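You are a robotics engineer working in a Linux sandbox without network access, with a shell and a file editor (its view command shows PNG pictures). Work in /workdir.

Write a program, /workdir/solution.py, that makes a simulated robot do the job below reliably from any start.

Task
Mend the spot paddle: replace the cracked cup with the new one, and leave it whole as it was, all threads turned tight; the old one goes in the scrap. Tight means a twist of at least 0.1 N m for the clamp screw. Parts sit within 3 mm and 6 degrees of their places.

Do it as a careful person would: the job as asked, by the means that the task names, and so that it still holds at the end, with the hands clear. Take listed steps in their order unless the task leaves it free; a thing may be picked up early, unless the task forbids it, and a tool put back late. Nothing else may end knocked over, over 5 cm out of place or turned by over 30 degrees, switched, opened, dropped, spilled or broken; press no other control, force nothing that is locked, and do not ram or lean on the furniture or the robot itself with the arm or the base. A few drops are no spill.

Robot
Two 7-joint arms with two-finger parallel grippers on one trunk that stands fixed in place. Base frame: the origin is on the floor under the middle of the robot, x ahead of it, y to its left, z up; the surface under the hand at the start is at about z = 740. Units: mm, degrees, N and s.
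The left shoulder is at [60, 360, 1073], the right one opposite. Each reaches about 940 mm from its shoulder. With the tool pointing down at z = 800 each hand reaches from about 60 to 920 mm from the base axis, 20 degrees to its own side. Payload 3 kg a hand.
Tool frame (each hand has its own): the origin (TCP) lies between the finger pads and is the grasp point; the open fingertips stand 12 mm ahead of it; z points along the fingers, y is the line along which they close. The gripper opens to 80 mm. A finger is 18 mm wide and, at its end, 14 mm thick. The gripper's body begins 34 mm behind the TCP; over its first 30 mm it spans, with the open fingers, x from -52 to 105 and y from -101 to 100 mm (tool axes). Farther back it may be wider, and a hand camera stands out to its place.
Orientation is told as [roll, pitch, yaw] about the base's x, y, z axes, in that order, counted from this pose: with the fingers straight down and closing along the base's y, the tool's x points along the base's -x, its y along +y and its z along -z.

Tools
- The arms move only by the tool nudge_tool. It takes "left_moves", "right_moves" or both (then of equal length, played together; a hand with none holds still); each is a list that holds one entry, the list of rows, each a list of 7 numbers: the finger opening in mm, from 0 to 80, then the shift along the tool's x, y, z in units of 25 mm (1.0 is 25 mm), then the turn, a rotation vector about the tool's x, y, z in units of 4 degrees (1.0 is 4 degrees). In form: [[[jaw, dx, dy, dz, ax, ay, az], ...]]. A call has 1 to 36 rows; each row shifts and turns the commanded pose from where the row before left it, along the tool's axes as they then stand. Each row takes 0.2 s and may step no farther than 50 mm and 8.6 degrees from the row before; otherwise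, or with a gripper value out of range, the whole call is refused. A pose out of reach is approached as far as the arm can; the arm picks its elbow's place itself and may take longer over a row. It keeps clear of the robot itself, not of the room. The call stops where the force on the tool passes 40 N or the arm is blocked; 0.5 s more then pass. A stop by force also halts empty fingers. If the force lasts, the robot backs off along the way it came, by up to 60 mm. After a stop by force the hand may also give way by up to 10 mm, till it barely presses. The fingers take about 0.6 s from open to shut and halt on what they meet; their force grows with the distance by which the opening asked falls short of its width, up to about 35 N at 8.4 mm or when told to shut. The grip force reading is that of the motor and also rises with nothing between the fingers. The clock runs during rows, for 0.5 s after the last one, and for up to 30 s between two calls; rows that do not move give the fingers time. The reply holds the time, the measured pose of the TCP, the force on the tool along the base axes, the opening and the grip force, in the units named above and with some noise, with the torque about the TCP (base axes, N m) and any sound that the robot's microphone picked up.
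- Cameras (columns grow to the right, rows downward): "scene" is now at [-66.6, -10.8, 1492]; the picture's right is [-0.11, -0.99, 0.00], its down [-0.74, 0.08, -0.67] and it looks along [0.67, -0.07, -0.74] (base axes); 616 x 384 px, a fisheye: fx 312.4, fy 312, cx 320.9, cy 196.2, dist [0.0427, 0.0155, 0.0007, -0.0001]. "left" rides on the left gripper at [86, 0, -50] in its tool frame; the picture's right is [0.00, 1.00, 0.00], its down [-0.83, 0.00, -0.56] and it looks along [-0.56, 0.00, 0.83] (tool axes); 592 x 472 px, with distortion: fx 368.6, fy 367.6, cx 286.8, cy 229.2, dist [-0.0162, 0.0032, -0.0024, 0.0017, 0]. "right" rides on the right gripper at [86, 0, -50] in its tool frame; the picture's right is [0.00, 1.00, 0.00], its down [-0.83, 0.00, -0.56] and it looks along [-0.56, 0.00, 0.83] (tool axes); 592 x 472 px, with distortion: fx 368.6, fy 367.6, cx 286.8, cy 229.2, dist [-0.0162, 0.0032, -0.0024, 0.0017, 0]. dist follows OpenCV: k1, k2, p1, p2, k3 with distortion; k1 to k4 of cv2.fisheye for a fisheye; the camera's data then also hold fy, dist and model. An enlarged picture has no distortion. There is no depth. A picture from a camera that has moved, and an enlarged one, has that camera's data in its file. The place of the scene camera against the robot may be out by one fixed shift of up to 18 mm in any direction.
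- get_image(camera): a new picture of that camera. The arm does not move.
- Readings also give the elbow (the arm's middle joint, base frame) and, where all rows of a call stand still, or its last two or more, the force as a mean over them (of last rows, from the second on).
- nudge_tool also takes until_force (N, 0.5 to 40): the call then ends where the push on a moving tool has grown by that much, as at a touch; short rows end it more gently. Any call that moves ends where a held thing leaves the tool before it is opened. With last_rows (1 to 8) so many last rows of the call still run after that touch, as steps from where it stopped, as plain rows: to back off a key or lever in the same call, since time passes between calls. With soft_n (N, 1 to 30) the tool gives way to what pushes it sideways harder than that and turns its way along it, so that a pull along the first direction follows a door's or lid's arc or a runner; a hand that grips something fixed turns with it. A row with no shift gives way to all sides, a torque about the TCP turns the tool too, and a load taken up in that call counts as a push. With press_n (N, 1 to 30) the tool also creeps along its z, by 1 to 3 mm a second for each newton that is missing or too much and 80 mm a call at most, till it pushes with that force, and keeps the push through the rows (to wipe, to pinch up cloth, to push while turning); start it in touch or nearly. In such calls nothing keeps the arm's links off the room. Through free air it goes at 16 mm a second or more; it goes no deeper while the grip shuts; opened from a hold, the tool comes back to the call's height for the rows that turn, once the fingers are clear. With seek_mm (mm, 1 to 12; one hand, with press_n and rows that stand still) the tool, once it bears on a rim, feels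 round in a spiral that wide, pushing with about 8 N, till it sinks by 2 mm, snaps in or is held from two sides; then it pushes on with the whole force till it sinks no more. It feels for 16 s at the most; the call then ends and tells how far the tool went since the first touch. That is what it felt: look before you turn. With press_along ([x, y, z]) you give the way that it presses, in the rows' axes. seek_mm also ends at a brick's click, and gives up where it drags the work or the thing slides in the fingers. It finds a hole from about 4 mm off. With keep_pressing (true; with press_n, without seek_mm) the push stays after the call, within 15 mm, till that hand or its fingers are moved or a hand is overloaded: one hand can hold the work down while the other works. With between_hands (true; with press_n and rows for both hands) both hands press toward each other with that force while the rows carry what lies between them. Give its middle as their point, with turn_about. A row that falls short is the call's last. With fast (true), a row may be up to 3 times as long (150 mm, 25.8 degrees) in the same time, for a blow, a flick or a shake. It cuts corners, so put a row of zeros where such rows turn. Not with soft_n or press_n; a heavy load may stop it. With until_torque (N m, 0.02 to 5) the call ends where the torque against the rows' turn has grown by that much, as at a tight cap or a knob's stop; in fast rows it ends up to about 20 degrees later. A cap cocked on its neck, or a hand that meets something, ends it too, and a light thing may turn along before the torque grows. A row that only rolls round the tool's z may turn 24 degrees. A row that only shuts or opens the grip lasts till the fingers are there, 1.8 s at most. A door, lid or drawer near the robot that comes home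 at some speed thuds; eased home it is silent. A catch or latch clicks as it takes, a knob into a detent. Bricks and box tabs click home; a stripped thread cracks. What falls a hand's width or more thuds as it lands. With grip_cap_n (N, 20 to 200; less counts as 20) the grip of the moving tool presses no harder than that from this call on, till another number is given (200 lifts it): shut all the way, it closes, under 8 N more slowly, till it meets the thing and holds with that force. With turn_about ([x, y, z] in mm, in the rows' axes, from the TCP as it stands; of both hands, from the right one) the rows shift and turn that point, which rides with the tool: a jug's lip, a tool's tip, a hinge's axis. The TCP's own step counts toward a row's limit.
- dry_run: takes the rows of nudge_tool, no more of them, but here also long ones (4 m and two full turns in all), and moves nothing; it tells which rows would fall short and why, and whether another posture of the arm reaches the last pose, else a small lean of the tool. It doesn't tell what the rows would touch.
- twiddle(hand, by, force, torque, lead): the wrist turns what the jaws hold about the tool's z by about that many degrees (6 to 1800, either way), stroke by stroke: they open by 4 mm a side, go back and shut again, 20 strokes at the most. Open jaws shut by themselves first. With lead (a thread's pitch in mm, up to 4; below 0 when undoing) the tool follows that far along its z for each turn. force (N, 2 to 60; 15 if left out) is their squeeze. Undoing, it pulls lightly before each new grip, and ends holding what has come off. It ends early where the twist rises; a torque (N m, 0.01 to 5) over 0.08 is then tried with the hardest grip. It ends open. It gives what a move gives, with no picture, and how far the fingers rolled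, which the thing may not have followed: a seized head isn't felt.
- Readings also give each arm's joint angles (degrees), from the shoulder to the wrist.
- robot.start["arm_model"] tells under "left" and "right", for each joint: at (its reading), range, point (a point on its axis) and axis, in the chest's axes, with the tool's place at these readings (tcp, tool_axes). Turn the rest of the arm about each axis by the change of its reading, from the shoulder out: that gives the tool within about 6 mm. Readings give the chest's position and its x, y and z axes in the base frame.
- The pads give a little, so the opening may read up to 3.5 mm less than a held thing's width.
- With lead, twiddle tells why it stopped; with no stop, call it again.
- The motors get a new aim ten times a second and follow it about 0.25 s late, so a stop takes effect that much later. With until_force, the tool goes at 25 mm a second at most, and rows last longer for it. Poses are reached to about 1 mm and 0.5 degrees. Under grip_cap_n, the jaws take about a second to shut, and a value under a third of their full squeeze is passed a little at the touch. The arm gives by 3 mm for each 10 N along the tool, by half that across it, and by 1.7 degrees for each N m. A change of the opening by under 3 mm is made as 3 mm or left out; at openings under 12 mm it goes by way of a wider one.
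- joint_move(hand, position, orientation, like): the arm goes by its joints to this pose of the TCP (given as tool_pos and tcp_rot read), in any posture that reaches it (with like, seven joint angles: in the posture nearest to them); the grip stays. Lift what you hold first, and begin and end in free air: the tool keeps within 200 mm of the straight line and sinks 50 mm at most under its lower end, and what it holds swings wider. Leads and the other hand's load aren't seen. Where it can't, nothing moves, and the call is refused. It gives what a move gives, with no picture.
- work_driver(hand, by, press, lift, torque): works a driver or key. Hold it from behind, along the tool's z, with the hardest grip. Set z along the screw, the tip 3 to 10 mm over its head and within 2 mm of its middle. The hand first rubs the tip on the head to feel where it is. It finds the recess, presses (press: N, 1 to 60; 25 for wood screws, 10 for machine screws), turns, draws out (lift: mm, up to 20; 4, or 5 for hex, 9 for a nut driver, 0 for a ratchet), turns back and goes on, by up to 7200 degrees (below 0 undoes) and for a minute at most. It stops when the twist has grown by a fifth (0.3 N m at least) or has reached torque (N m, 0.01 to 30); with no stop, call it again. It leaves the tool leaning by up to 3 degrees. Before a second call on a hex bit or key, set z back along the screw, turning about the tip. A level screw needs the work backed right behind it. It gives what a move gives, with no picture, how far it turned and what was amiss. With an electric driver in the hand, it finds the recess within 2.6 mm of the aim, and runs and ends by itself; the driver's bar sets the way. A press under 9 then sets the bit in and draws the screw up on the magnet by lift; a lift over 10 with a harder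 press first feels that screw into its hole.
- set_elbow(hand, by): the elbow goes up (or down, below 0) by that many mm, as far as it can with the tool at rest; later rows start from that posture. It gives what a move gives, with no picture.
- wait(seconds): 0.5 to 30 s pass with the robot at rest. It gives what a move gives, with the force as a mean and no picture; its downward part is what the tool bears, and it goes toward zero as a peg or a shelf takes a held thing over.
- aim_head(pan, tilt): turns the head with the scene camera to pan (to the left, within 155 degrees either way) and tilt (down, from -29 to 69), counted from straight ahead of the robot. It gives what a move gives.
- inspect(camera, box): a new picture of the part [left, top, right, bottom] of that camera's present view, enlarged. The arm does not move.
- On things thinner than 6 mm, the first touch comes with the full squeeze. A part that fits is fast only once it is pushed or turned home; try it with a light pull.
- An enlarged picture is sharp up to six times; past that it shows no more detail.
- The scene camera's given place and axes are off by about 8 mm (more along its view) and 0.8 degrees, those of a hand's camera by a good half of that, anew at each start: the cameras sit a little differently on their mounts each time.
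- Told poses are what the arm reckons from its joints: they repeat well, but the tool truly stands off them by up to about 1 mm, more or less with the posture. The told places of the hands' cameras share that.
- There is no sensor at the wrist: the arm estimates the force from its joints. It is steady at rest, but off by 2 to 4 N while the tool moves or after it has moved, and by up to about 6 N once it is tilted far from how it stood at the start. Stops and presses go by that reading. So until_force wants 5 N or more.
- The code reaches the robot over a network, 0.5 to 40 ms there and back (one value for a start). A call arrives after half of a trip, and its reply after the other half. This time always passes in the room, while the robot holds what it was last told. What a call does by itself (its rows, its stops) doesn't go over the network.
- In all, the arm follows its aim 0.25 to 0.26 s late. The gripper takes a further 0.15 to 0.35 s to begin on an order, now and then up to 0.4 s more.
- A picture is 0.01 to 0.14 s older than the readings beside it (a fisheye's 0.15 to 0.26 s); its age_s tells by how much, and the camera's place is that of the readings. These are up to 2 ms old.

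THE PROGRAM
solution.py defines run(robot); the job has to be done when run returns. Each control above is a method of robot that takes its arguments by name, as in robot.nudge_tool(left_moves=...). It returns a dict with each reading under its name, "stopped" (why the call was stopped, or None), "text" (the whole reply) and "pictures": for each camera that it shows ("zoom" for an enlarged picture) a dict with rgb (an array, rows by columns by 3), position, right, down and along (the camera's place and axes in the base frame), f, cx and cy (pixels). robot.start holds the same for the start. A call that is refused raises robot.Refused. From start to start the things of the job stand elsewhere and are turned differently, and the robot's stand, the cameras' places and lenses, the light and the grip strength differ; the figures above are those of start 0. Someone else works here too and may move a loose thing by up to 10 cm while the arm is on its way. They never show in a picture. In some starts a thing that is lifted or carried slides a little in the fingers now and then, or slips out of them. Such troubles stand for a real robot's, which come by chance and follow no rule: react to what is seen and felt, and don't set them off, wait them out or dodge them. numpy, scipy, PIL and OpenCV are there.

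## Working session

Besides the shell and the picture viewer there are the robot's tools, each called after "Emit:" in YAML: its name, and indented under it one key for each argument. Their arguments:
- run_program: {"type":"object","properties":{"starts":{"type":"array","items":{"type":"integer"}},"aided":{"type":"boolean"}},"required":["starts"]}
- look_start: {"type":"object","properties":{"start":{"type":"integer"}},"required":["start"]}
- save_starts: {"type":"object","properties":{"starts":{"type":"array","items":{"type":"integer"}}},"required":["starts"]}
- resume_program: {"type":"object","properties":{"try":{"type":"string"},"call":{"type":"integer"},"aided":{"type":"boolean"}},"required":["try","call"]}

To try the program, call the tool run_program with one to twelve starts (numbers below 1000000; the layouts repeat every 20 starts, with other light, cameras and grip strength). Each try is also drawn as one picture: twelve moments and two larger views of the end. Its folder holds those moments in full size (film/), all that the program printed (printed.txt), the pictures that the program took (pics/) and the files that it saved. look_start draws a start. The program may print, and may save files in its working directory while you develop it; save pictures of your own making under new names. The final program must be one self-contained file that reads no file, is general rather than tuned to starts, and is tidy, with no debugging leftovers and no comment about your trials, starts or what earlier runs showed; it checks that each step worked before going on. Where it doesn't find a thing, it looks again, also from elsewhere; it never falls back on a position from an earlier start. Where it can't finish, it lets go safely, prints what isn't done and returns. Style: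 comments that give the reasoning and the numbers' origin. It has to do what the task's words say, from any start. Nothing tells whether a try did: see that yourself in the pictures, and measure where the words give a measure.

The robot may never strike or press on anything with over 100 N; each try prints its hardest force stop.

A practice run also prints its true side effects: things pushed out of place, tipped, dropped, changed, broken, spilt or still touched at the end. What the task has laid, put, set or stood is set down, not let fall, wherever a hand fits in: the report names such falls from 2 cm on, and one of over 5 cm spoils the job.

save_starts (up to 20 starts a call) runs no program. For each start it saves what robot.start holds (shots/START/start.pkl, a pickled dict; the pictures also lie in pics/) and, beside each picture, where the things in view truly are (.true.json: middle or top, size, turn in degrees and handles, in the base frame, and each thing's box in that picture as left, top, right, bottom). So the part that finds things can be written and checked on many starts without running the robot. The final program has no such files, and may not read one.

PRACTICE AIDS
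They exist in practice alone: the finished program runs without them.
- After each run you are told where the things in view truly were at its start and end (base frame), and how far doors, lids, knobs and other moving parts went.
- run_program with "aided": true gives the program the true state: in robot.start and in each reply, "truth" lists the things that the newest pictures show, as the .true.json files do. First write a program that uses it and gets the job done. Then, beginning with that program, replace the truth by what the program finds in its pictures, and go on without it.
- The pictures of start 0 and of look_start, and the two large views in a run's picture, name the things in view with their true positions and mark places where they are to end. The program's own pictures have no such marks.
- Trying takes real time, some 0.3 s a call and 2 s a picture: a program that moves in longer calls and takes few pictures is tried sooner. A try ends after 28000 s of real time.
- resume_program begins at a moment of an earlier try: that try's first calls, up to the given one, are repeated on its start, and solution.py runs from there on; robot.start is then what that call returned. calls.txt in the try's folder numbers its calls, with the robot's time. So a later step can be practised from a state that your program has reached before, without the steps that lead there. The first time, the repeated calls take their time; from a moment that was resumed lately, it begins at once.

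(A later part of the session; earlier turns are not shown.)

```bash
cd /workdir; mkdir -p tmp; cat > tools.py <<'EOF'
import json, numpy as np, cv2, glob, sys
from PIL import Image
def montage(files, out, cols=3, scale=1.0, labels=None):
    ims=[Image.open(f).convert('RGB') if isinstance(f,str) else Image.fromarray(f) for f in files]
    w=max(i.width for i in ims); h=max(i.height for i in ims)
    w2,h2=int(w*scale),int(h*scale)
    rows=(len(ims)+cols-1)//cols
    M=np.zeros((rows*h2,cols*w2,3),np.uint8)
    for k,i in enumerate(ims):
        a=np.array(i.resize((int(i.width*scale),int(i.height*scale)),Image.LANCZOS))
        lab=labels[k] if labels else (files[k].split('/')[-1] if isinstance(files[k],str) else str(k))
        cv2.putText(a,str(lab),(4,14),cv2.FONT_HERSHEY_SIMPLEX,0.45,(255,255,0),1)
        r,c=divmod(k,cols); M[r*h2:r*h2+a.shape[0],c*w2:c*w2+a.shape[1]]=a
    Image.fromarray(M).save(out)
EOF
python3 -c "
import json
from tools import *
for i in range(20):
    t=json.load(open(f'shots/{i}/pics/000_scene.true.json'))['things']
    d={o['name']:o for o in t}
    b=d['spot paddle board']['centre']
    print(i,b,d['spot paddle board']['yaw'],[(n,[d[n]['centre'][0]-b[0],d[n]['centre'][1]-b[1]],d[n]['yaw'],d[n]['tilt']) for n in ['new cup','cross screwdriver','red scrap tray','spot paddle leaflet'] if n in d], [n for n in d if 'screw' in n and n not in ('screw cover','cross screwdriver')])
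montage([f'shots/{i}/pics/000_scene.png' for i in range(9)],'tmp/m.png',3,1.0,list(range(9)))
"
```

```text
0 [485.0, 50.0, 756.0] -90.0 [('new cup', [110.0, 200.0], -90.0, 0), ('cross screwdriver', [-50.0, -258.0], 0.0, 0), ('red scrap tray', [90.0, -140.0], -90.0, 0), ('spot paddle leaflet', [301.0, 10.0], -86.0, 0)] []
1 [535.0, -50.0, 756.0] -90.0 [('new cup', [94.0, 19.0], 11.0, 0), ('cross screwdriver', [-50.0, -258.0], 0.0, 0), ('red scrap tray', [90.0, -140.0], -90.0, 0), ('spot paddle leaflet', [301.0, 47.0], -94.0, 0)] []
2 [585.0, 50.0, 756.0] -90.0 [('new cup', [110.0, 200.0], -90.0, 0), ('cross screwdriver', [-50.0, -258.0], 0.0, 0), ('red scrap tray', [90.0, -140.0], -90.0, 0), ('spot paddle leaflet', [296.0, -32.0], -87.0, 0)] []
3 [435.0, 0.0, 756.0] -90.0 [('new cup', [88.0, 139.0], -83.0, 0), ('cross screwdriver', [-50.0, -258.0], 0.0, 0), ('red scrap tray', [90.0, -140.0], -90.0, 0), ('spot paddle leaflet', [310.0, -25.0], -85.0, 0)] []
4 [535.0, -100.0, 756.0] -90.0 [('new cup', [134.0, 293.0], -109.0, 9), ('cross screwdriver', [-50.0, -258.0], 0.0, 0), ('red scrap tray', [90.0, -140.0], -90.0, 0), ('spot paddle leaflet', [326.0, -34.0], -95.0, 0)] []
5 [435.0, -50.0, 756.0] -90.0 [('new cup', [50.0, 279.0], -173.0, 0), ('cross screwdriver', [-50.0, -258.0], 0.0, 0), ('red scrap tray', [90.0, -140.0], -90.0, 0), ('spot paddle leaflet', [291.0, 57.0], -92.0, 0)] []
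6 [485.0, -50.0, 756.0] -90.0 [('new cup', [112.0, 119.0], -128.0, 0), ('cross screwdriver', [-50.0, -258.0], 0.0, 0), ('red scrap tray', [90.0, -140.0], -90.0, 0), ('spot paddle leaflet', [312.0, -42.0], -86.0, 0)] []
7 [485.0, 0.0, 756.0] -90.0 [('new cup', [106.0, 112.0], 88.0, 0), ('cross screwdriver', [-50.0, -258.0], 0.0, 0), ('red scrap tray', [90.0, -140.0], -90.0, 0), ('spot paddle leaflet', [339.0, -36.0], -87.0, 0)] []
8 [535.0, -100.0, 756.0] -90.0 [('new cup', [112.0, 148.0], -126.0, 0), ('cross screwdriver', [-50.0, -258.0], 0.0, 0), ('red scrap tray', [90.0, -140.0], -90.0, 0), ('spot paddle leaflet', [301.0, 27.0], -90.0, 0)] []
9 [485.0, 0.0, 756.0] -90.0 [('new cup', [110.0, 200.0], -90.0, 0), ('cross screwdriver', [-50.0, -258.0], 0.0, 0), ('red scrap tray', [90.0, -140.0], -90.0, 0), ('spot paddle leaflet', [294.0, -4.0], -92.0, 0)] []
10 [435.0, -50.0, 756.0] -90.0 [('new cup', [128.0, 273.0], 171.0, 0), ('cross screwdriver', [-50.0, -258.0], 0.0, 0), ('red scrap tray', [90.0, -140.0], -90.0, 0), ('spot paddle leaflet', [321.0, -55.0], -82.0, 0)] []
11 [435.0, -50.0, 756.0] -90.0 [('new cup', [110.0, 200.0], -90.0, 0), ('cross screwdriver', [-50.0, -258.0], 0.0, 0), ('red scrap tray', [90.0, -140.0], -90.0, 0), ('spot paddle leaflet', [298.0, 25.0], -93.0, 0)] []
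12 [435.0, 0.0, 756.0] -90.0 [('new cup', [100.0, 118.0], -173.0, 0), ('cross screwdriver', [-50.0, -258.0], 0.0, 0), ('red scrap tray', [90.0, -140.0], -90.0, 0), ('spot paddle leaflet', [325.0, -50.0], -87.0, 0)] []
13 [485.0, -50.0, 756.0] -90.0 [('new cup', [102.0, 217.0], -164.0, 0), ('cross screwdriver', [-50.0, -258.0], 0.0, 0), ('red scrap tray', [90.0, -140.0], -90.0, 0), ('spot paddle leaflet', [325.0, -42.0], -89.0, 0)] []
14 [535.0, 0.0, 756.0] -90.0 [('new cup', [110.0, 200.0], -90.0, 0), ('cross screwdriver', [-50.0, -258.0], 0.0, 0), ('red scrap tray', [90.0, -140.0], -90.0, 0), ('spot paddle leaflet', [327.0, -47.0], -80.0, 0)] []
15 [535.0, 50.0, 756.0] -90.0 [('new cup', [107.0, 99.0], -21.0, 0), ('cross screwdriver', [-50.0, -258.0], 0.0, 0), ('red scrap tray', [90.0, -140.0], -90.0, 0), ('spot paddle leaflet', [297.0, -25.0], -93.0, 0)] []
16 [435.0, -50.0, 756.0] -90.0 [('new cup', [93.0, 100.0], -15.0, 0), ('cross screwdriver', [-50.0, -258.0], 0.0, 0), ('red scrap tray', [90.0, -140.0], -90.0, 0), ('spot paddle leaflet', [314.0, -18.0], -84.0, 0)] []
17 [535.0, -100.0, 756.0] -90.0 [('new cup', [93.0, 141.0], 81.0, 0), ('cross screwdriver', [-50.0, -258.0], 0.0, 0), ('red scrap tray', [90.0, -140.0], -90.0, 0), ('spot paddle leaflet', [331.0, -47.0], -95.0, 0)] []
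18 [435.0, 50.0, 756.0] -90.0 [('new cup', [100.0, 59.0], 159.0, 0), ('cross screwdriver', [-50.0, -258.0], 0.0, 0), ('red scrap tray', [90.0, -140.0], -90.0, 0), ('spot paddle leaflet', [293.0, 52.0], -92.0, 0)] []
19 [535.0, -50.0, 756.0] -90.0 [('new cup', [105.0, 51.0], -8.0, 0), ('cross screwdriver', [-50.0, -258.0], 0.0, 0), ('red scrap tray', [90.0, -140.0], -90.0, 0), ('spot paddle leaflet', [327.0, -48.0], -89.0, 0)] []
```

View /workdir/tmp/m.png

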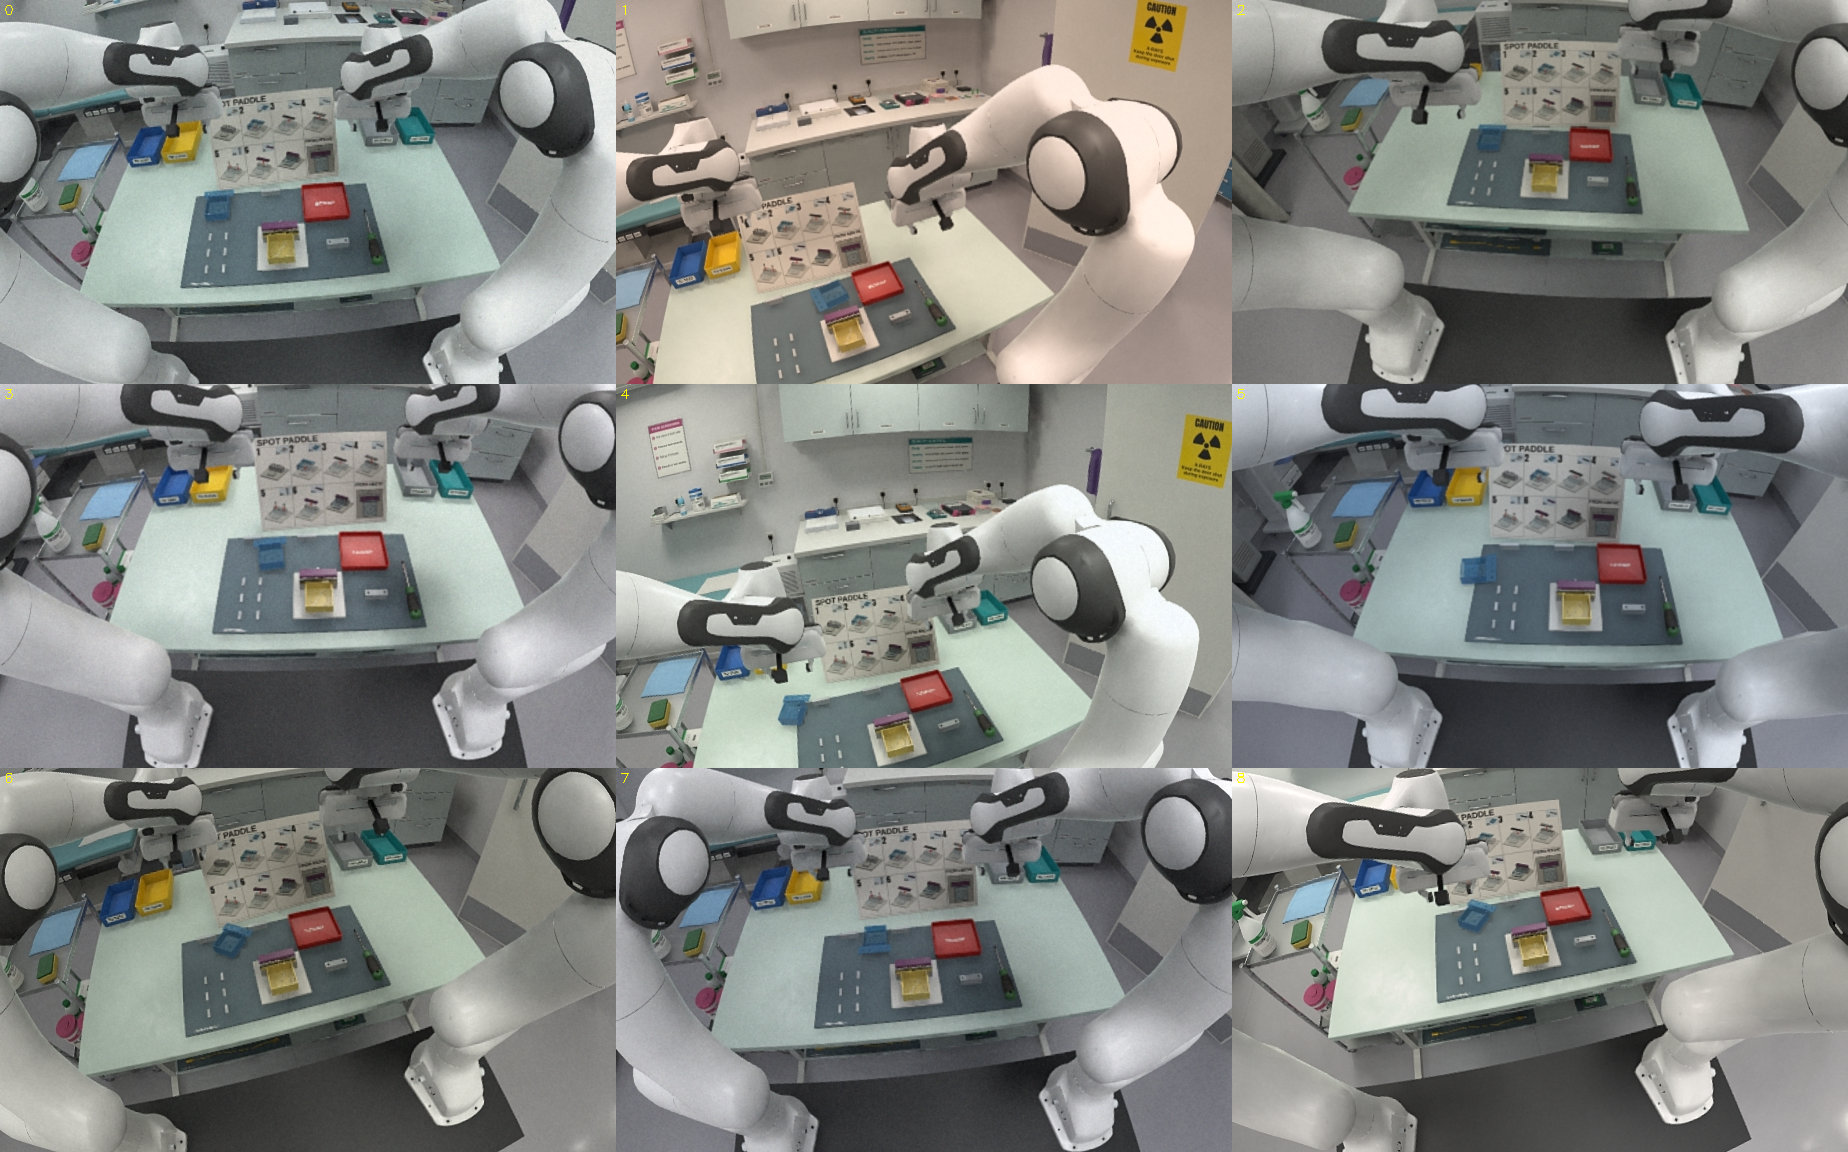

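```bash
cd /workdir; cat > base.py <<'EOF'
import numpy as np, cv2
from scipy.spatial.transform import Rotation as Rot
from PIL import Image
import pickle
R0=np.diag([-1.,1.,-1.])
def rpy2R(rpy): return Rot.from_euler('xyz',rpy,degrees=True).as_matrix()@R0
def R2rpy(R): return Rot.from_matrix(R@R0.T).as_euler('xyz',degrees=True)
class Bot:
    def __init__(s,robot):
        s.r=robot; s.last=robot.start; s.jaw={h:robot.start[h+'_finger_gap'] for h in('left','right')}
        s.n=0
    def pose(s,h): return np.array(s.last[h+'_tool_pos'],float), rpy2R(s.last[h+'_tcp_rot'])
    def rows(s,h,p,R,jaw,step=40,astep=8):
        p0,Ra=s.pose(h)
        rv=Rot.from_matrix(Ra.T@R).as_rotvec(degrees=True)
        n=int(max(1,np.ceil(np.linalg.norm(p-p0)/step),np.ceil(np.linalg.norm(rv)/astep)))
        out=[]; Rc=Ra
        for i in range(n):
            d=Rc.T@(p-p0)/n
            out.append([float(jaw),*map(float,d/25),*map(float,rv/n/4)])
            Rc=Rc@Rot.from_rotvec(rv/n,degrees=True).as_matrix()
        return out
    def go(s,h,p,rpy=None,jaw=None,step=40,astep=8,**kw):
        R=s.pose(h)[1] if rpy is None else (rpy if np.shape(rpy)==(3,3) else rpy2R(rpy))
        if jaw is not None: s.jaw[h]=jaw
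        rows=s.rows(h,np.array(p,float),R,s.jaw[h],step,astep)
        while rows:
            s.last=s.r.nudge_tool(**{h+'_moves':[rows[:36]]},**kw); rows=rows[36:]
            if s.last['stopped']: break
        s.say(h)
        return s.last
    def say(s,h):
        l=s.last
        print(h,l['time'],l[h+'_tool_pos'],l[h+'_tcp_rot'],'F',l[h+'_wrist_force'],'T',l[h+'_wrist_torque'],'gap',l[h+'_finger_gap'],l[h+'_grasp_force'],l['stopped'],l.get('sound',''))
    def save(s,name,pic):
        Image.fromarray(np.asarray(pic['rgb'])).save(name+'.png')
        pickle.dump(pic,open(name+'.pkl','wb'))
    def img(s,c,name):
        r=s.r.get_image(camera=c); s.save(name,r['pictures'][c]); return r['pictures'][c]
    def zoom(s,c,box,name):
        r=s.r.inspect(camera=c,box=[int(b) for b in box]); s.save(name,r['pictures']['zoom']); return r['pictures']['zoom']
    def lookat(s,h,target,dist,rpy):
        R=rpy2R(rpy); cam=np.array(target,float)-dist*(R@np.array([-.562,0,.827]))
        return s.go(h,cam-R@np.array([86,0,-50.]),R)
EOF
cat > ex.py <<'EOF'
def run(robot):
    b=Bot(robot)
    b.go('left',[450,400,1056],[0,0,0])
    print(b.last['text']); print(b.last.keys(), b.last['pictures'].keys())
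    b.go('right',[450,-350,1050],[0,0,0])
    b.img('scene','s0')
    b.zoom('scene',[205,85,275,140],'z1'); b.zoom('scene',[270,85,340,140],'z2')
    b.zoom('scene',[205,135,275,190],'z3'); b.zoom('scene',[270,135,340,190],'z4')
    b.zoom('scene',[240,205,330,280],'z5')
    b.zoom('scene',[310,200,400,280],'z6')
    b.zoom('scene',[175,215,265,295],'z7')
    b.lookat('right',[786,60,873],400,[0,-20,0]); b.img('right','leaf')
    b.zoom('right',[100,80,300,240],'l1');b.zoom('right',[290,80,490,240],'l2');b.zoom('right',[100,220,300,380],'l3');b.zoom('right',[290,220,490,380],'l4')
    b.lookat('right',[440,50,800],220,[0,0,0]); b.img('right','p1'); b.zoom('right',[170,130,400,330],'p1z')
    b.lookat('right',[440,50,800],220,[0,34,0]); b.img('right','p2'); b.zoom('right',[170,130,400,330],'p2z')
    b.lookat('right',[440,50,800],220,[0,-15,90]); b.img('right','p3'); b.zoom('right',[170,130,400,330],'p3z')
    b.lookat('right',[440,-100,760],200,[0,0,0]); b.img('right','p4'); b.zoom('right',[170,130,400,330],'p4z')
    b.lookat('right',[440,-208,760],250,[0,34,0]); b.img('right','p5')
    b.go('right',[450,-350,1050],[0,0,0])
    b.lookat('left',[410,250,760],250,[0,0,0]); b.img('left','p6')
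    b.lookat('left',[595,250,765],200,[0,0,0]); b.img('left','p7'); b.zoom('left',[170,130,400,330],'p7z')
EOF
cat base.py ex.py > solution.py
```

```text
(no output)
```

Emit:
run_program:
  starts: [0]
  aided: true

```text
start 0: the program ran to its end; ended at 32 s after 36 calls; force stops 0; side effects: none; picture: runs/002_start0/film.png
truly, at the start (base frame, mm): new cup middle [595.0, 250.0, 765.0], turned -90.0 degrees; clamp bar middle [455.0, 50.0, 801.0], turned -90.0 degrees; screw cover middle [455.0, 50.0, 813.0], turned -90.0 degrees; cracked cup middle [414.0, 50.0, 783.0], turned -90.0 degrees; scrap top [575.0, -90.0, 752.0], turned -90.0 degrees; red scrap tray middle [575.0, -90.0, 760.0], turned -90.0 degrees; cross screwdriver middle [435.0, -208.0, 763.0], turned 0.0 degrees; spot paddle leaflet middle [786.0, 60.0, 873.0], turned -86.0 degrees; spot paddle board middle [485.0, 50.0, 756.0], turned -90.0 degrees; paddle carrier middle [427.0, 50.0, 780.0], turned -90.0 degrees; grey sorting bin middle [950.0, -345.0, 767.0], turned -90.0 degrees
truly, at the end (base frame, mm): new cup middle [595.0, 250.0, 765.0], turned -90.0 degrees; clamp bar middle [455.0, 50.0, 801.0], turned -90.0 degrees; screw cover middle [455.0, 50.0, 813.0], turned -90.0 degrees; cracked cup middle [414.0, 50.0, 783.0], turned -90.0 degrees; scrap top [575.0, -90.0, 752.0], turned -90.0 degrees; spot paddle board middle [485.0, 50.0, 756.0], turned -90.0 degrees; paddle carrier middle [427.0, 50.0, 780.0], turned -90.0 degrees; spot paddle leaflet middle [786.0, 60.0, 873.0], turned -86.0 degrees; cross screwdriver middle [435.0, -208.0, 763.0], turned 0.0 degrees; red scrap tray middle [575.0, -90.0, 760.0], turned -90.0 degrees; yellow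 sorting bin middle [950.0, 445.0, 767.0], turned -90.0 degrees
left 2.5 [451.0, 400.1, 1056.1] [0.0, 0.0, 0.0] F [0.1, 0.0, 1.0] T [0.09, 0.05, -0.02] gap 80.0 0.1 None 
time: 2.5
left_tool_pos: [451.0, 400.1, 1056.1]
left_tcp_rot: [0.0, 0.0, 0.0]
left_wrist_force: [0.1, 0.0, 1.0]
left_wrist_torque: [0.09, 0.05, -0.02]
left_finger_gap: 80.0
left_grasp_force: 0.1
left_joint angles: [0.1, -26.4, -5.7, 147.6, -2.9, 58.6, -3.5]
left_elbow: [-7.1, 368.1, 1393.0]
right_tool_pos: [620.0, -217.5, 1007.3]
right_tcp_rot: [0.0, 0.0, 0.0]
right_wrist_force: [-2.4, 0.5, -1.3]
right_wrist_torque: [-0.15, -0.21, 0.0]
right_finger_gap: 80.0
right_grasp_force: 0.0
right_joint angles: [9.9, 8.9, 4.5, 117.0, -0.8, 54.1, 14.9]
right_elbow: [186.8, -331.1, 1373.2]
left joints allow a turn about the tool's z of: [250.0, -170.0]
chest position: [0.1, -0.1, 1073.0]
chest axes: [[1.0, 0.0, 0.0], [0.0, 1.0, 0.0], [0.0, 0.0, 1.0]]
head pan, tilt: [-6.3, 47.9]
dict_keys(['stopped', 'text', 'time', 'left_tool_pos', 'left_tcp_rot', 'left_wrist_force', 'left_wrist_torque', 'left_finger_gap', 'left_grasp_force', 'left_joint angles', 'left_elbow', 'right_tool_pos', 'right_tcp_rot', 'right_wrist_force', 'right_wrist_torque', 'right_finger_gap', 'right_grasp_force', 'right_joint angles', 'right_elbow', "left joints allow a turn about the tool's z of", 'chest position', 'chest axes', 'head pan, tilt', 'truth', 'pictures']) dict_keys([])
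right 5.0 [450.8, -350.0, 1049.8] [0.0, 0.0, 0.0] F [-0.7, 0.8, -0.6] T [-0.21, 0.12, -0.15] gap 80.0 0.0 None 
right 10.5 [559.0, 58.6, 1089.6] [0.2, -19.9, -0.2] F [1.4, 0.8, 2.0] T [-0.1, 0.41, -0.15] gap 80.0 0.1 None 
right 14.0 [402.2, 50.0, 931.9] [-0.4, -0.1, -0.1] F [-0.4, 0.1, -0.2] T [-0.02, 0.02, -0.16] gap 80.0 0.0 None 
right 16.0 [482.4, 50.8, 930.7] [0.3, 34.0, 0.7] F [-2.8, 0.8, -4.5] T [0.07, 0.06, -0.02] gap 80.0 0.1 None 
right 19.6 [440.2, -20.3, 916.9] [0.1, -15.1, 89.8] F [-1.1, 1.7, 0.3] T [-0.14, -0.05, -0.11] gap 80.0 0.1 None 
right 22.9 [413.5, -100.2, 875.9] [0.1, -0.1, -0.5] F [0.8, 1.0, -1.1] T [0.03, 0.23, -0.03] gap 80.0 0.1 None 
right 25.0 [482.8, -207.5, 920.8] [-0.4, 33.9, 0.1] F [-2.0, 1.9, -5.0] T [-0.21, 0.21, 0.03] gap 80.0 0.0 None 
right 26.8 [450.2, -349.5, 1049.9] [0.2, 0.0, 0.1] F [0.1, 0.6, -1.7] T [-0.05, 0.22, -0.09] gap 80.0 0.1 None 
left 28.5 [354.7, 249.9, 917.0] [0.2, -0.1, 0.0] F [0.9, 0.4, 1.8] T [0.08, -0.01, -0.11] gap 80.0 0.1 None 
left 31.2 [567.4, 250.5, 880.7] [0.0, 0.0, 0.0] F [0.5, -0.4, -0.5] T [0.23, -0.15, -0.11] gap 80.0 0.0 None
```

```bash
cd /workdir; ls runs/002_start0 runs/002_start0/*/; cat runs/002_start0/calls.txt | cut -c1-200 | head -20
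```

```text
runs/002_start0:
calls.txt
film
film.png
l1.pkl
l1.png
l2.pkl
l2.png
l3.pkl
l3.png
l4.pkl
l4.png
leaf.pkl
leaf.png
p1.pkl
p1.png
p1z.pkl
p1z.png
p2.pkl
p2.png
p2z.pkl
p2z.png
p3.pkl
p3.png
p3z.pkl
p3z.png
p4.pkl
p4.png
p4z.pkl
p4z.png
p5.pkl
p5.png
p6.pkl
p6.png
p7.pkl
p7.png
p7z.pkl
p7z.png
pics
printed.txt
s0.pkl
s0.png
solution.py
z1.pkl
z1.png
z2.pkl
z2.png
z3.pkl
z3.png
z4.pkl
z4.png
z5.pkl
z5.png
z6.pkl
z6.png
z7.pkl
z7.png

runs/002_start0/film/:
00_0s.png
01_5s.png
02_5s.png
03_11s.png
04_11s.png
05_16s.png
06_16s.png
07_23s.png
08_23s.png
09_29s.png
10_29s.png
11_32s.png

runs/002_start0/pics/:
000_left.json
000_left.png
000_right.json
000_right.png
000_scene.json
000_scene.png
003_scene.json
003_scene.png
004_zoom.json
004_zoom.png
005_zoom.json
005_zoom.png
006_zoom.json
006_zoom.png
007_zoom.json
007_zoom.png
008_zoom.json
008_zoom.png
009_zoom.json
009_zoom.png
010_zoom.json
010_zoom.png
013_right.json
013_right.png
014_zoom.json
014_zoom.png
015_zoom.json
015_zoom.png
016_zoom.json
016_zoom.png
017_zoom.json
017_zoom.png
019_right.json
019_right.png
020_zoom.json
020_zoom.png
023_right.json
023_right.png
024_zoom.json
024_zoom.png
026_right.json
026_right.png
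027_zoom.json
027_zoom.png
030_right.json
030_right.png
031_zoom.json
031_zoom.png
033_right.json
033_right.png
037_left.json
037_left.png
039_left.json
039_left.png
040_zoom.json
040_zoom.png
1 2.5 s nudge_tool
2 5.0 s nudge_tool
3 5.0 s get_image
4 5.2 s inspect
5 5.5 s inspect
6 5.7 s inspect
7 6.0 s inspect
8 6.2 s inspect
9 6.5 s inspect
10 6.8 s inspect
11 10.5 s nudge_tool
12 10.6 s get_image
13 10.8 s inspect
14 11.0 s inspect
15 11.2 s inspect
16 11.4 s inspect
17 14.0 s nudge_tool
18 14.1 s get_image
19 14.3 s inspect
20 16.0 s nudge_tool
```

```bash
cd /workdir; python3 -c "
from tools import *
d='runs/002_start0/'
print(Image.open(d+'l1.png').size,Image.open(d+'z1.png').size,Image.open(d+'p1z.png').size)
montage([d+f'{n}.png' for n in ['leaf','l1','l2','s0','l3','l4']],'tmp/m.png',3,0.8)
"
```

```text
(592, 476) (616, 616) (592, 476)
```

View /workdir/tmp/m.png

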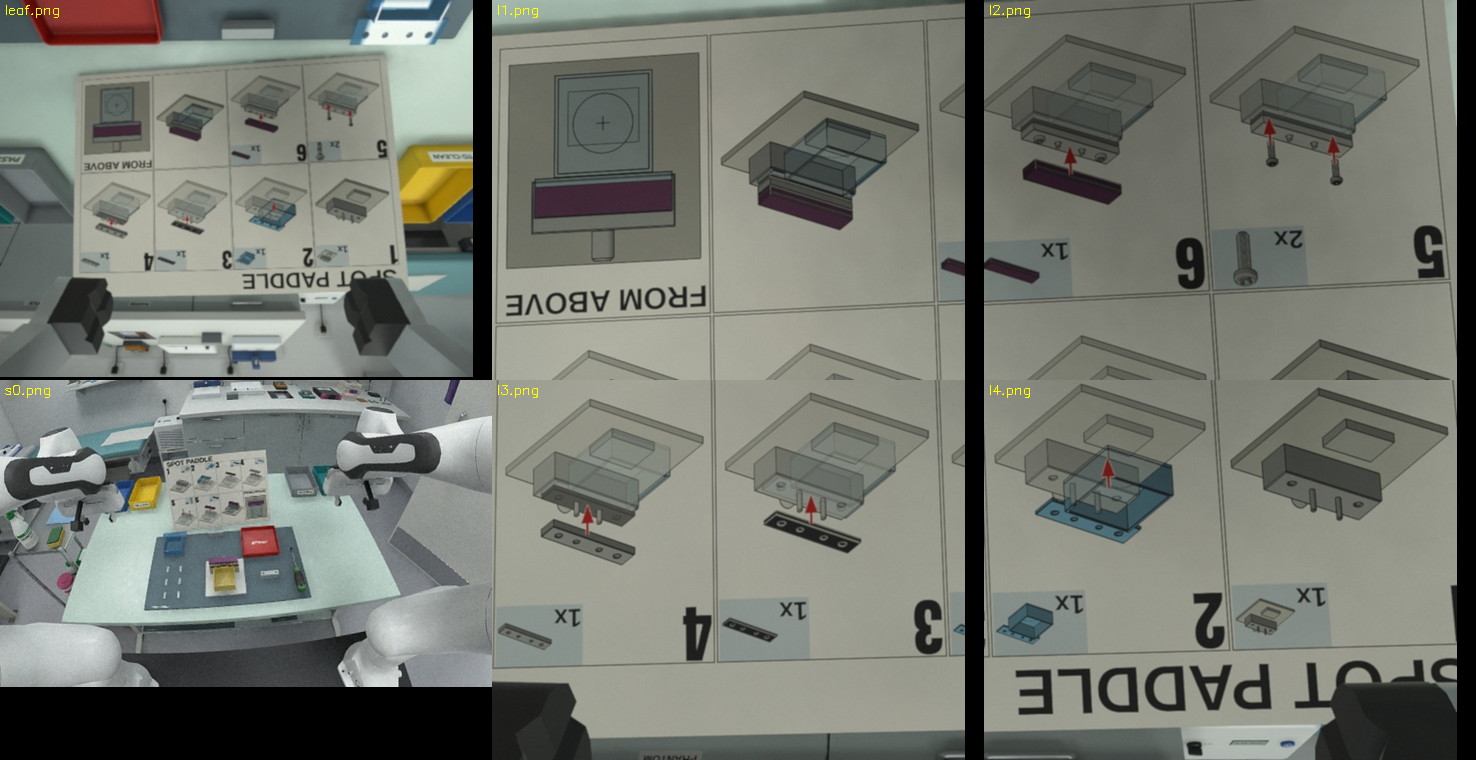

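```bash
cd /workdir; python3 -c "
from tools import *
d='runs/002_start0/'
montage([np.array(Image.open(d+f'{n}.png').convert('RGB').rotate(180)) for n in ['p1','p2','p3','p1z','p2z','p3z']],'tmp/m.png',3,1.0)
montage([np.array(Image.open(d+f'{n}.png').convert('RGB').rotate(180)) for n in ['p4','p5','p6','p4z','p7','p7z']],'tmp/m2.png',3,1.0)
"
```

```text
(no output)
```

View /workdir/tmp/m.png

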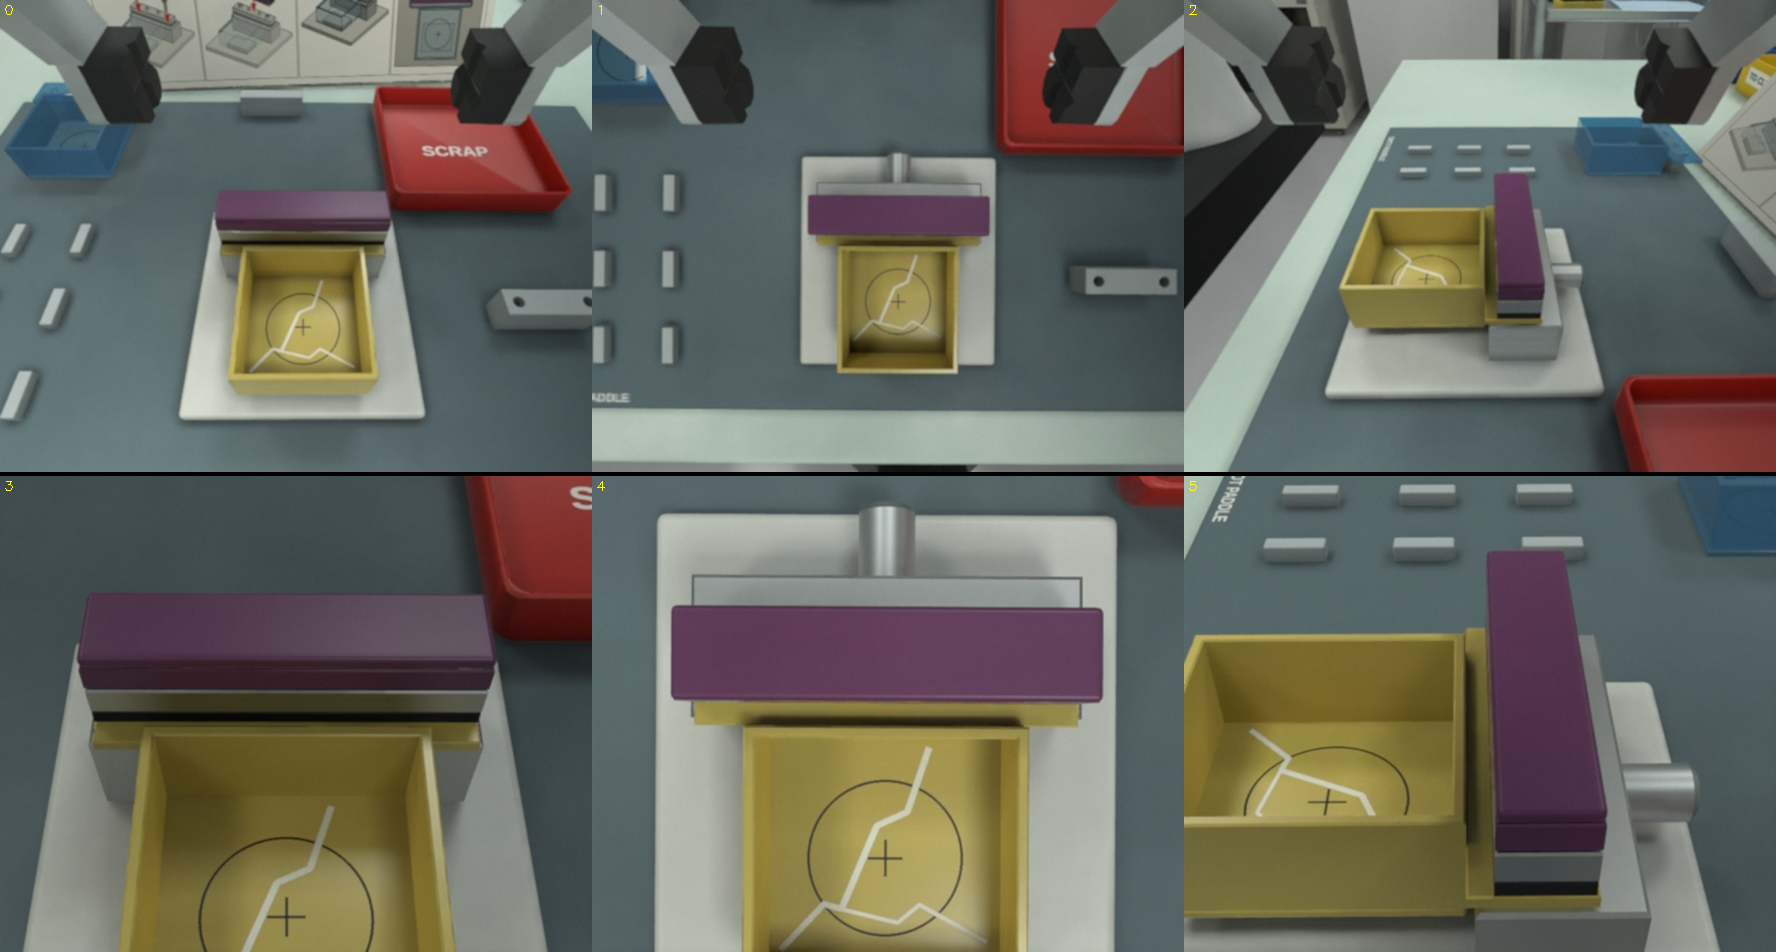

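View /workdir/tmp/m2.png

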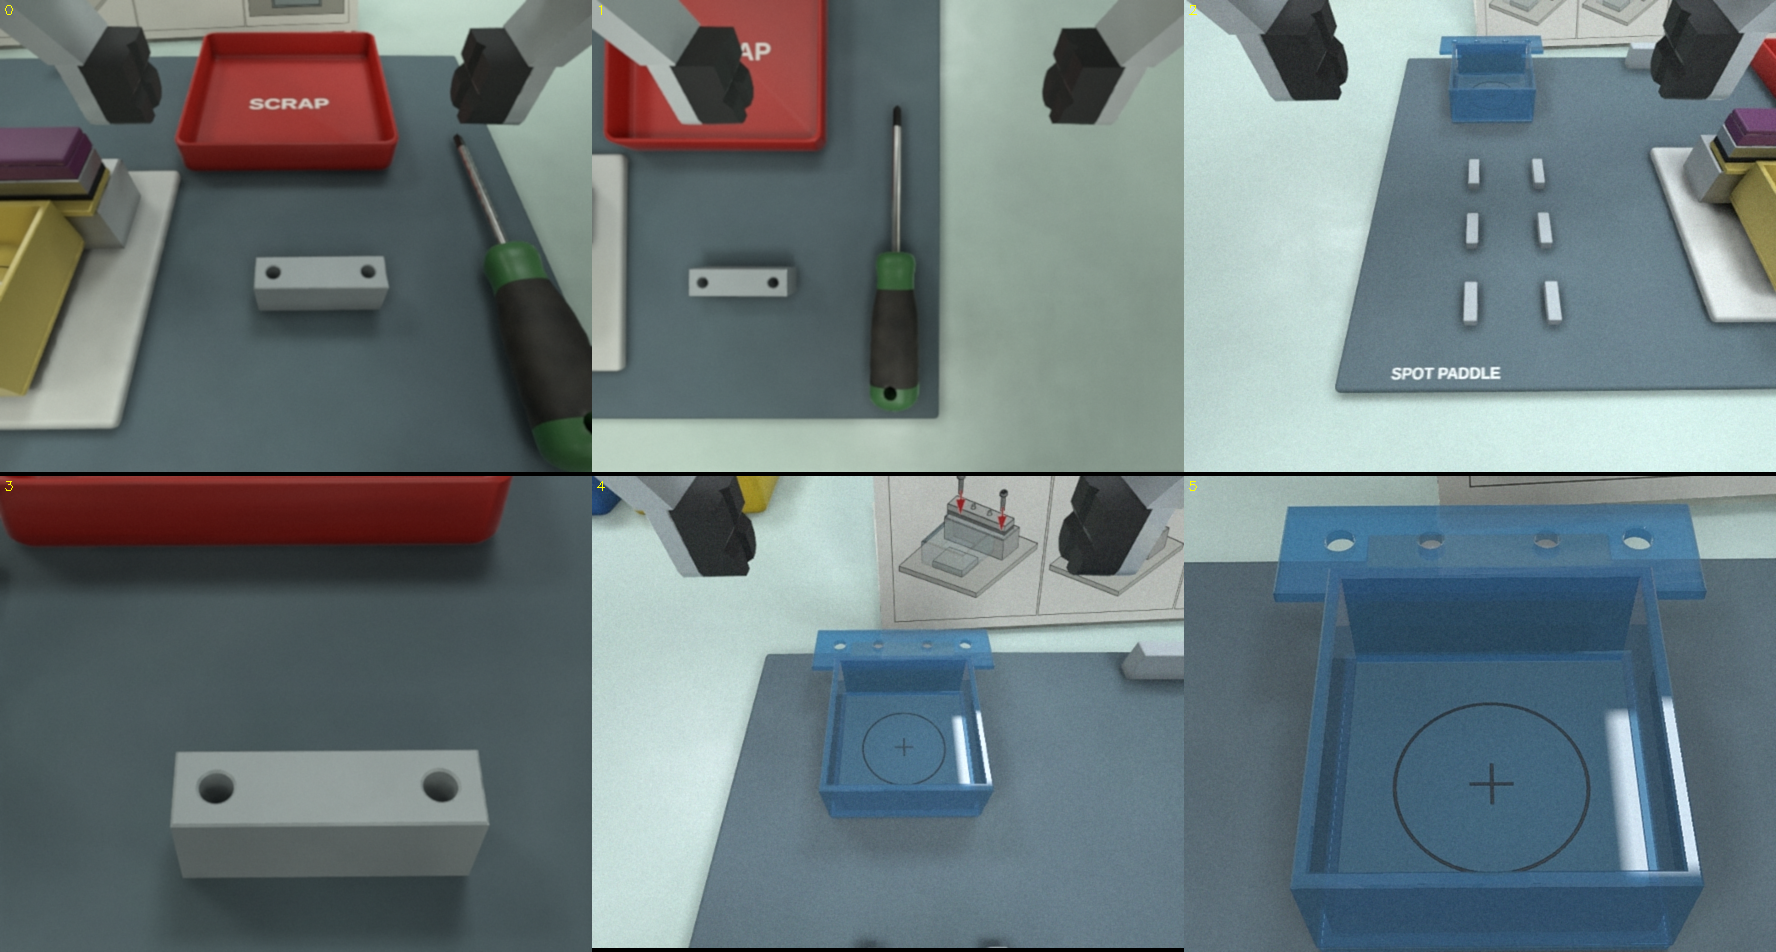

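```bash
cd /workdir; cat > geo.py <<'EOF'
import numpy as np, cv2, pickle
from PIL import Image
def load(f): return pickle.load(open(f,'rb'))
def camR(p): 
    M=np.array([p['right'],p['down'],p['along']],float).T
    u,_,v=np.linalg.svd(M); return u@v
def project(p,X):
    c=(np.asarray(X,float)-p['position'])@camR(p)
    x=c[...,0]/c[...,2]; y=c[...,1]/c[...,2]
    d=p.get('dist')
    if d is not None and p.get('model')=='fisheye':
        r=np.hypot(x,y)+1e-12; t=np.arctan(r); td=t*(1+d[0]*t**2+d[1]*t**4+d[2]*t**6+d[3]*t**8); x=x*td/r; y=y*td/r
    elif d is not None:
        r2=x*x+y*y; k=1+d[0]*r2+d[1]*r2**2+d[4]*r2**3
        x,y=x*k+2*d[2]*x*y+d[3]*(r2+2*x*x), y*k+d[2]*(r2+2*y*y)+2*d[3]*x*y
    return np.stack([p['f']*x+p['cx'],p.get('fy',p['f'])*y+p['cy']],-1)
def ortho(p,c,z,half,ppm,grid=10):
    # picture of the plane z, base x up, base y to the left
    hx,hy=half
    xs=c[0]+hx-np.arange(int(2*hx*ppm))/ppm; ys=c[1]+hy-np.arange(int(2*hy*ppm))/ppm
    X,Y=np.meshgrid(xs,ys,indexing='ij')
    uv=project(p,np.stack([X,Y,np.full_like(X,z)],-1)).astype(np.float32)
    im=cv2.remap(np.asarray(p['rgb']),uv[...,0],uv[...,1],cv2.INTER_CUBIC)
    if grid:
        ov=im.copy()
        for g in np.arange(-np.floor(hx/grid)*grid,hx,grid):
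            r=int(round((hx-g)*ppm)); cv2.line(ov,(0,r),(im.shape[1],r),(255,255,0),1); cv2.putText(im,f'{g:.0f}',(0,r),0,0.35,(255,0,0));cv2.putText(ov,f'{g:.0f}',(0,r),0,0.35,(255,0,0))
        for g in np.arange(-np.floor(hy/grid)*grid,hy,grid):
            r=int(round((hy-g)*ppm)); cv2.line(ov,(r,0),(r,im.shape[0]),(255,255,0),1); cv2.putText(im,f'{g:.0f}',(r,im.shape[0]-3),0,0.35,(255,0,0));cv2.putText(ov,f'{g:.0f}',(r,im.shape[0]-3),0,0.35,(255,0,0))
        im=cv2.addWeighted(im,.75,ov,.25,0)
    return im
EOF
python3 -c "
from geo import *
from tools import *
d='runs/002_start0/'
z=load(d+'p2z.pkl'); print({k:v for k,v in z.items() if k!='rgb'})
z=load(d+'p2.pkl'); print({k:v for k,v in z.items() if k!='rgb'})
a=ortho(load(d+'p6.pkl'),(455,250),754,(110,80),4)
b=ortho(load(d+'p2.pkl'),(455,50),800,(110,80),4)
c=ortho(load(d+'p5.pkl'),(455,-150),768,(110,80),4)
montage([a,b,c],'tmp/m.png',3)
"
```

```text
{'position': array([ 440.7,   49.8, 1019.8]), 'right': array([-0.0063,  1.    ,  0.0044]), 'down': array([1.    , 0.0062, 0.0037]), 'along': array([ 0.0036,  0.0045, -1.    ]), 'f': 871.6, 'cx': 300.7, 'cy': 235.4, 'age_s': 0.043}
{'position': array([ 440.5,   50. , 1020.3]), 'right': array([-0.0073,  1.    ,  0.005 ]), 'down': array([1.    , 0.0073, 0.003 ]), 'along': array([ 0.003 ,  0.0051, -1.    ]), 'f': 368.6, 'cx': 286.8, 'cy': 229.2, 'fy': 367.6, 'dist': array([-0.0162,  0.0032, -0.0024,  0.0017,  0.    ]), 'model': 'radial', 'age_s': 0.047}
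```

View /workdir/tmp/m.png

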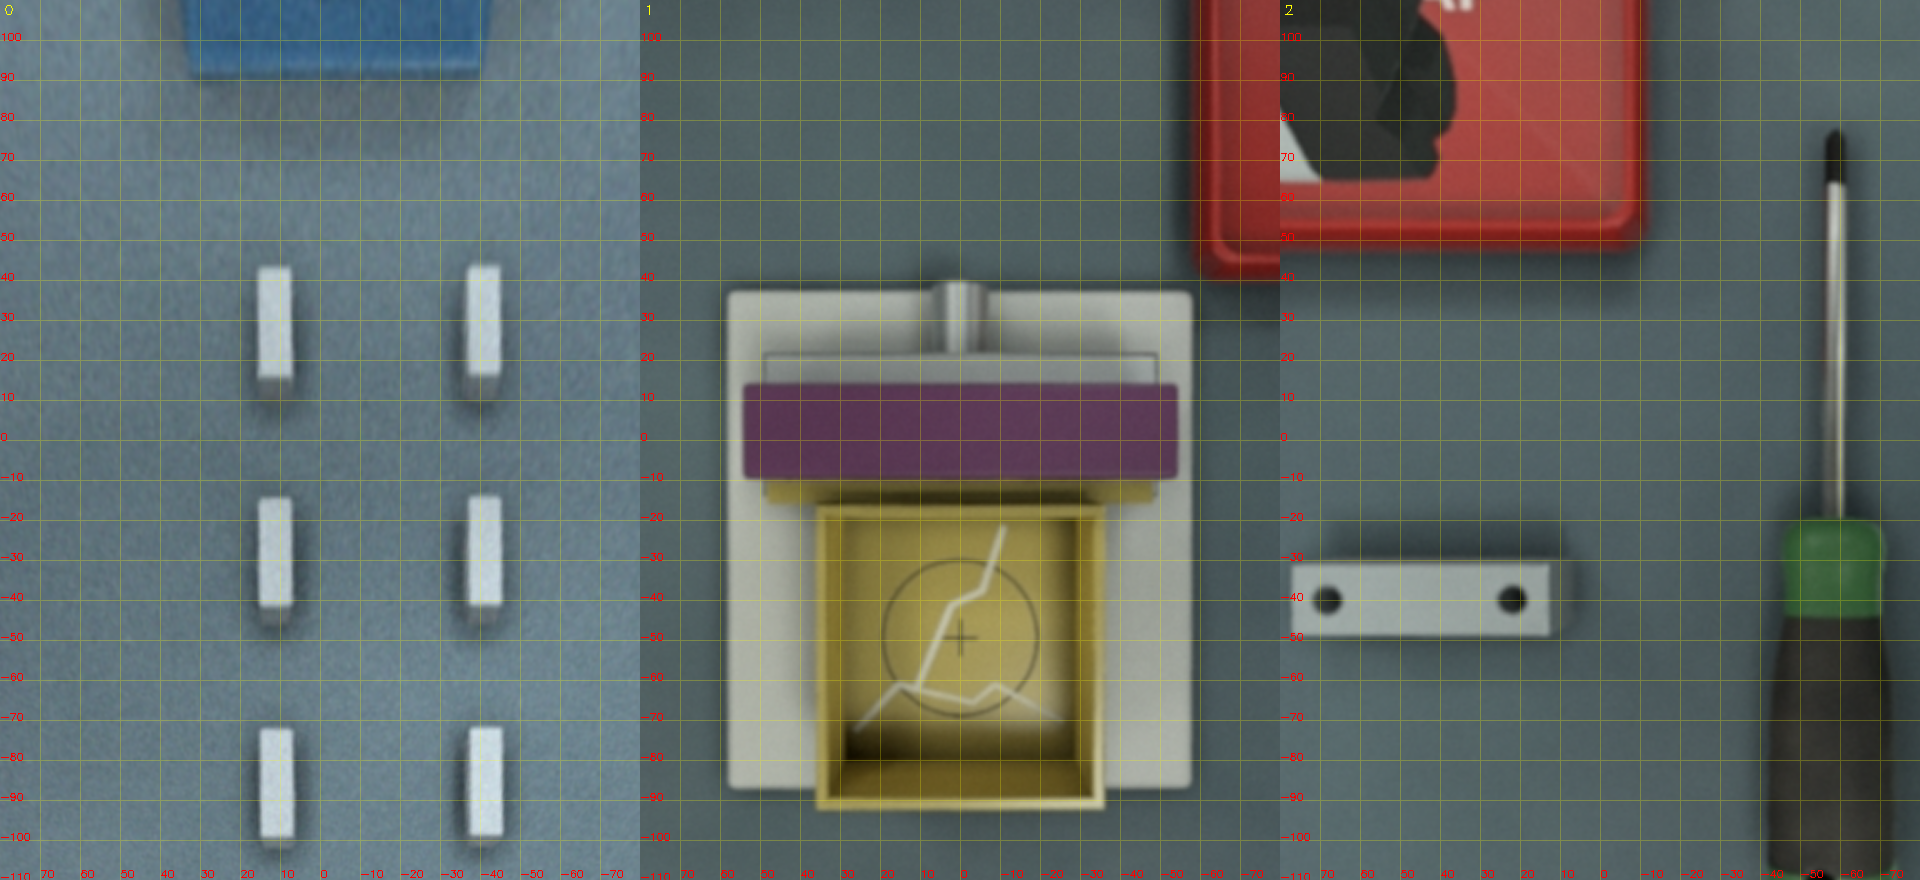

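```bash
cd /workdir; cat >> base.py <<'EOF'
    def grip(s,h,jaw,n=1,**kw):
        s.jaw[h]=jaw
        s.last=s.r.nudge_tool(**{h+'_moves':[[[float(jaw),0,0,0,0,0,0]]*n]},**kw); s.say(h); return s.last
    def rel(s,h,d,**kw):
        p,R=s.pose(h); return s.go(h,p+np.array(d,float),R,**kw)
    def wait(s,t,h='left'):
        s.last=s.r.wait(seconds=t); s.say(h); return s.last
    def truth(s,names=None):
        for t in s.last.get('truth',[]):
            if 'centre' in t and (names is None or any(n in t['name'] for n in names)): print('   T',t['name'],t['centre'],t['size'],t['yaw'],t['tilt'],t['foot_top_z'])
EOF
cat > ex.py <<'EOF'
def run(robot):
    b=Bot(robot)
    b.go('right',[450,-350,1050],[0,0,0])
    b.go('left',[455,50,900],[0,0,-90],jaw=40)
    b.img('left','a0')
    b.go('left',[455,50,821],[0,0,-90],step=15)
    b.img('left','a1')
    b.grip('left',0)
    b.img('left','a2')
    for i in range(6): b.rel('left',[0,0,2])
    b.go('left',[455,50,860],[0,0,-90],step=10)
    b.img('left','a3'); b.truth(['cover','screw','bar'])
    b.lookat('right',[455,50,830],220,[0,-40,90]); b.img('right','a4'); b.zoom('right',[170,130,400,330],'a4z')
    b.go('right',[450,-350,1050],[0,0,0])
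    b.go('left',[483,240,860],[0,0,-90])
    b.go('left',[483,240,785],[0,0,-90],step=15)
    b.go('left',[483,240,760],[0,0,-90],step=2,until_force=6)
    print(b.last['text'])
    b.grip('left',40)
    b.rel('left',[0,0,100]); b.img('left','a5'); b.truth(['cover','screw','bar'])
    b.go('left',[450,400,1056],[0,0,0])
    b.lookat('right',[455,50,805],170,[0,0,0]); b.img('right','p1'); b.zoom('right',[150,130,420,330],'p1z')
    b.lookat('right',[455,50,805],170,[0,34,0]); b.img('right','p2'); b.zoom('right',[150,130,420,330],'p2z'); b.truth()
    b.lookat('right',[455,50,805],200,[0,-25,90]); b.img('right','p3'); b.zoom('right',[200,150,370,290],'p3z')
    b.lookat('right',[455,50,805],200,[0,-25,180]); b.img('right','p4'); b.zoom('right',[170,130,400,330],'p4z')
EOF
cat base.py ex.py > solution.py
```

```text
(no output)
```

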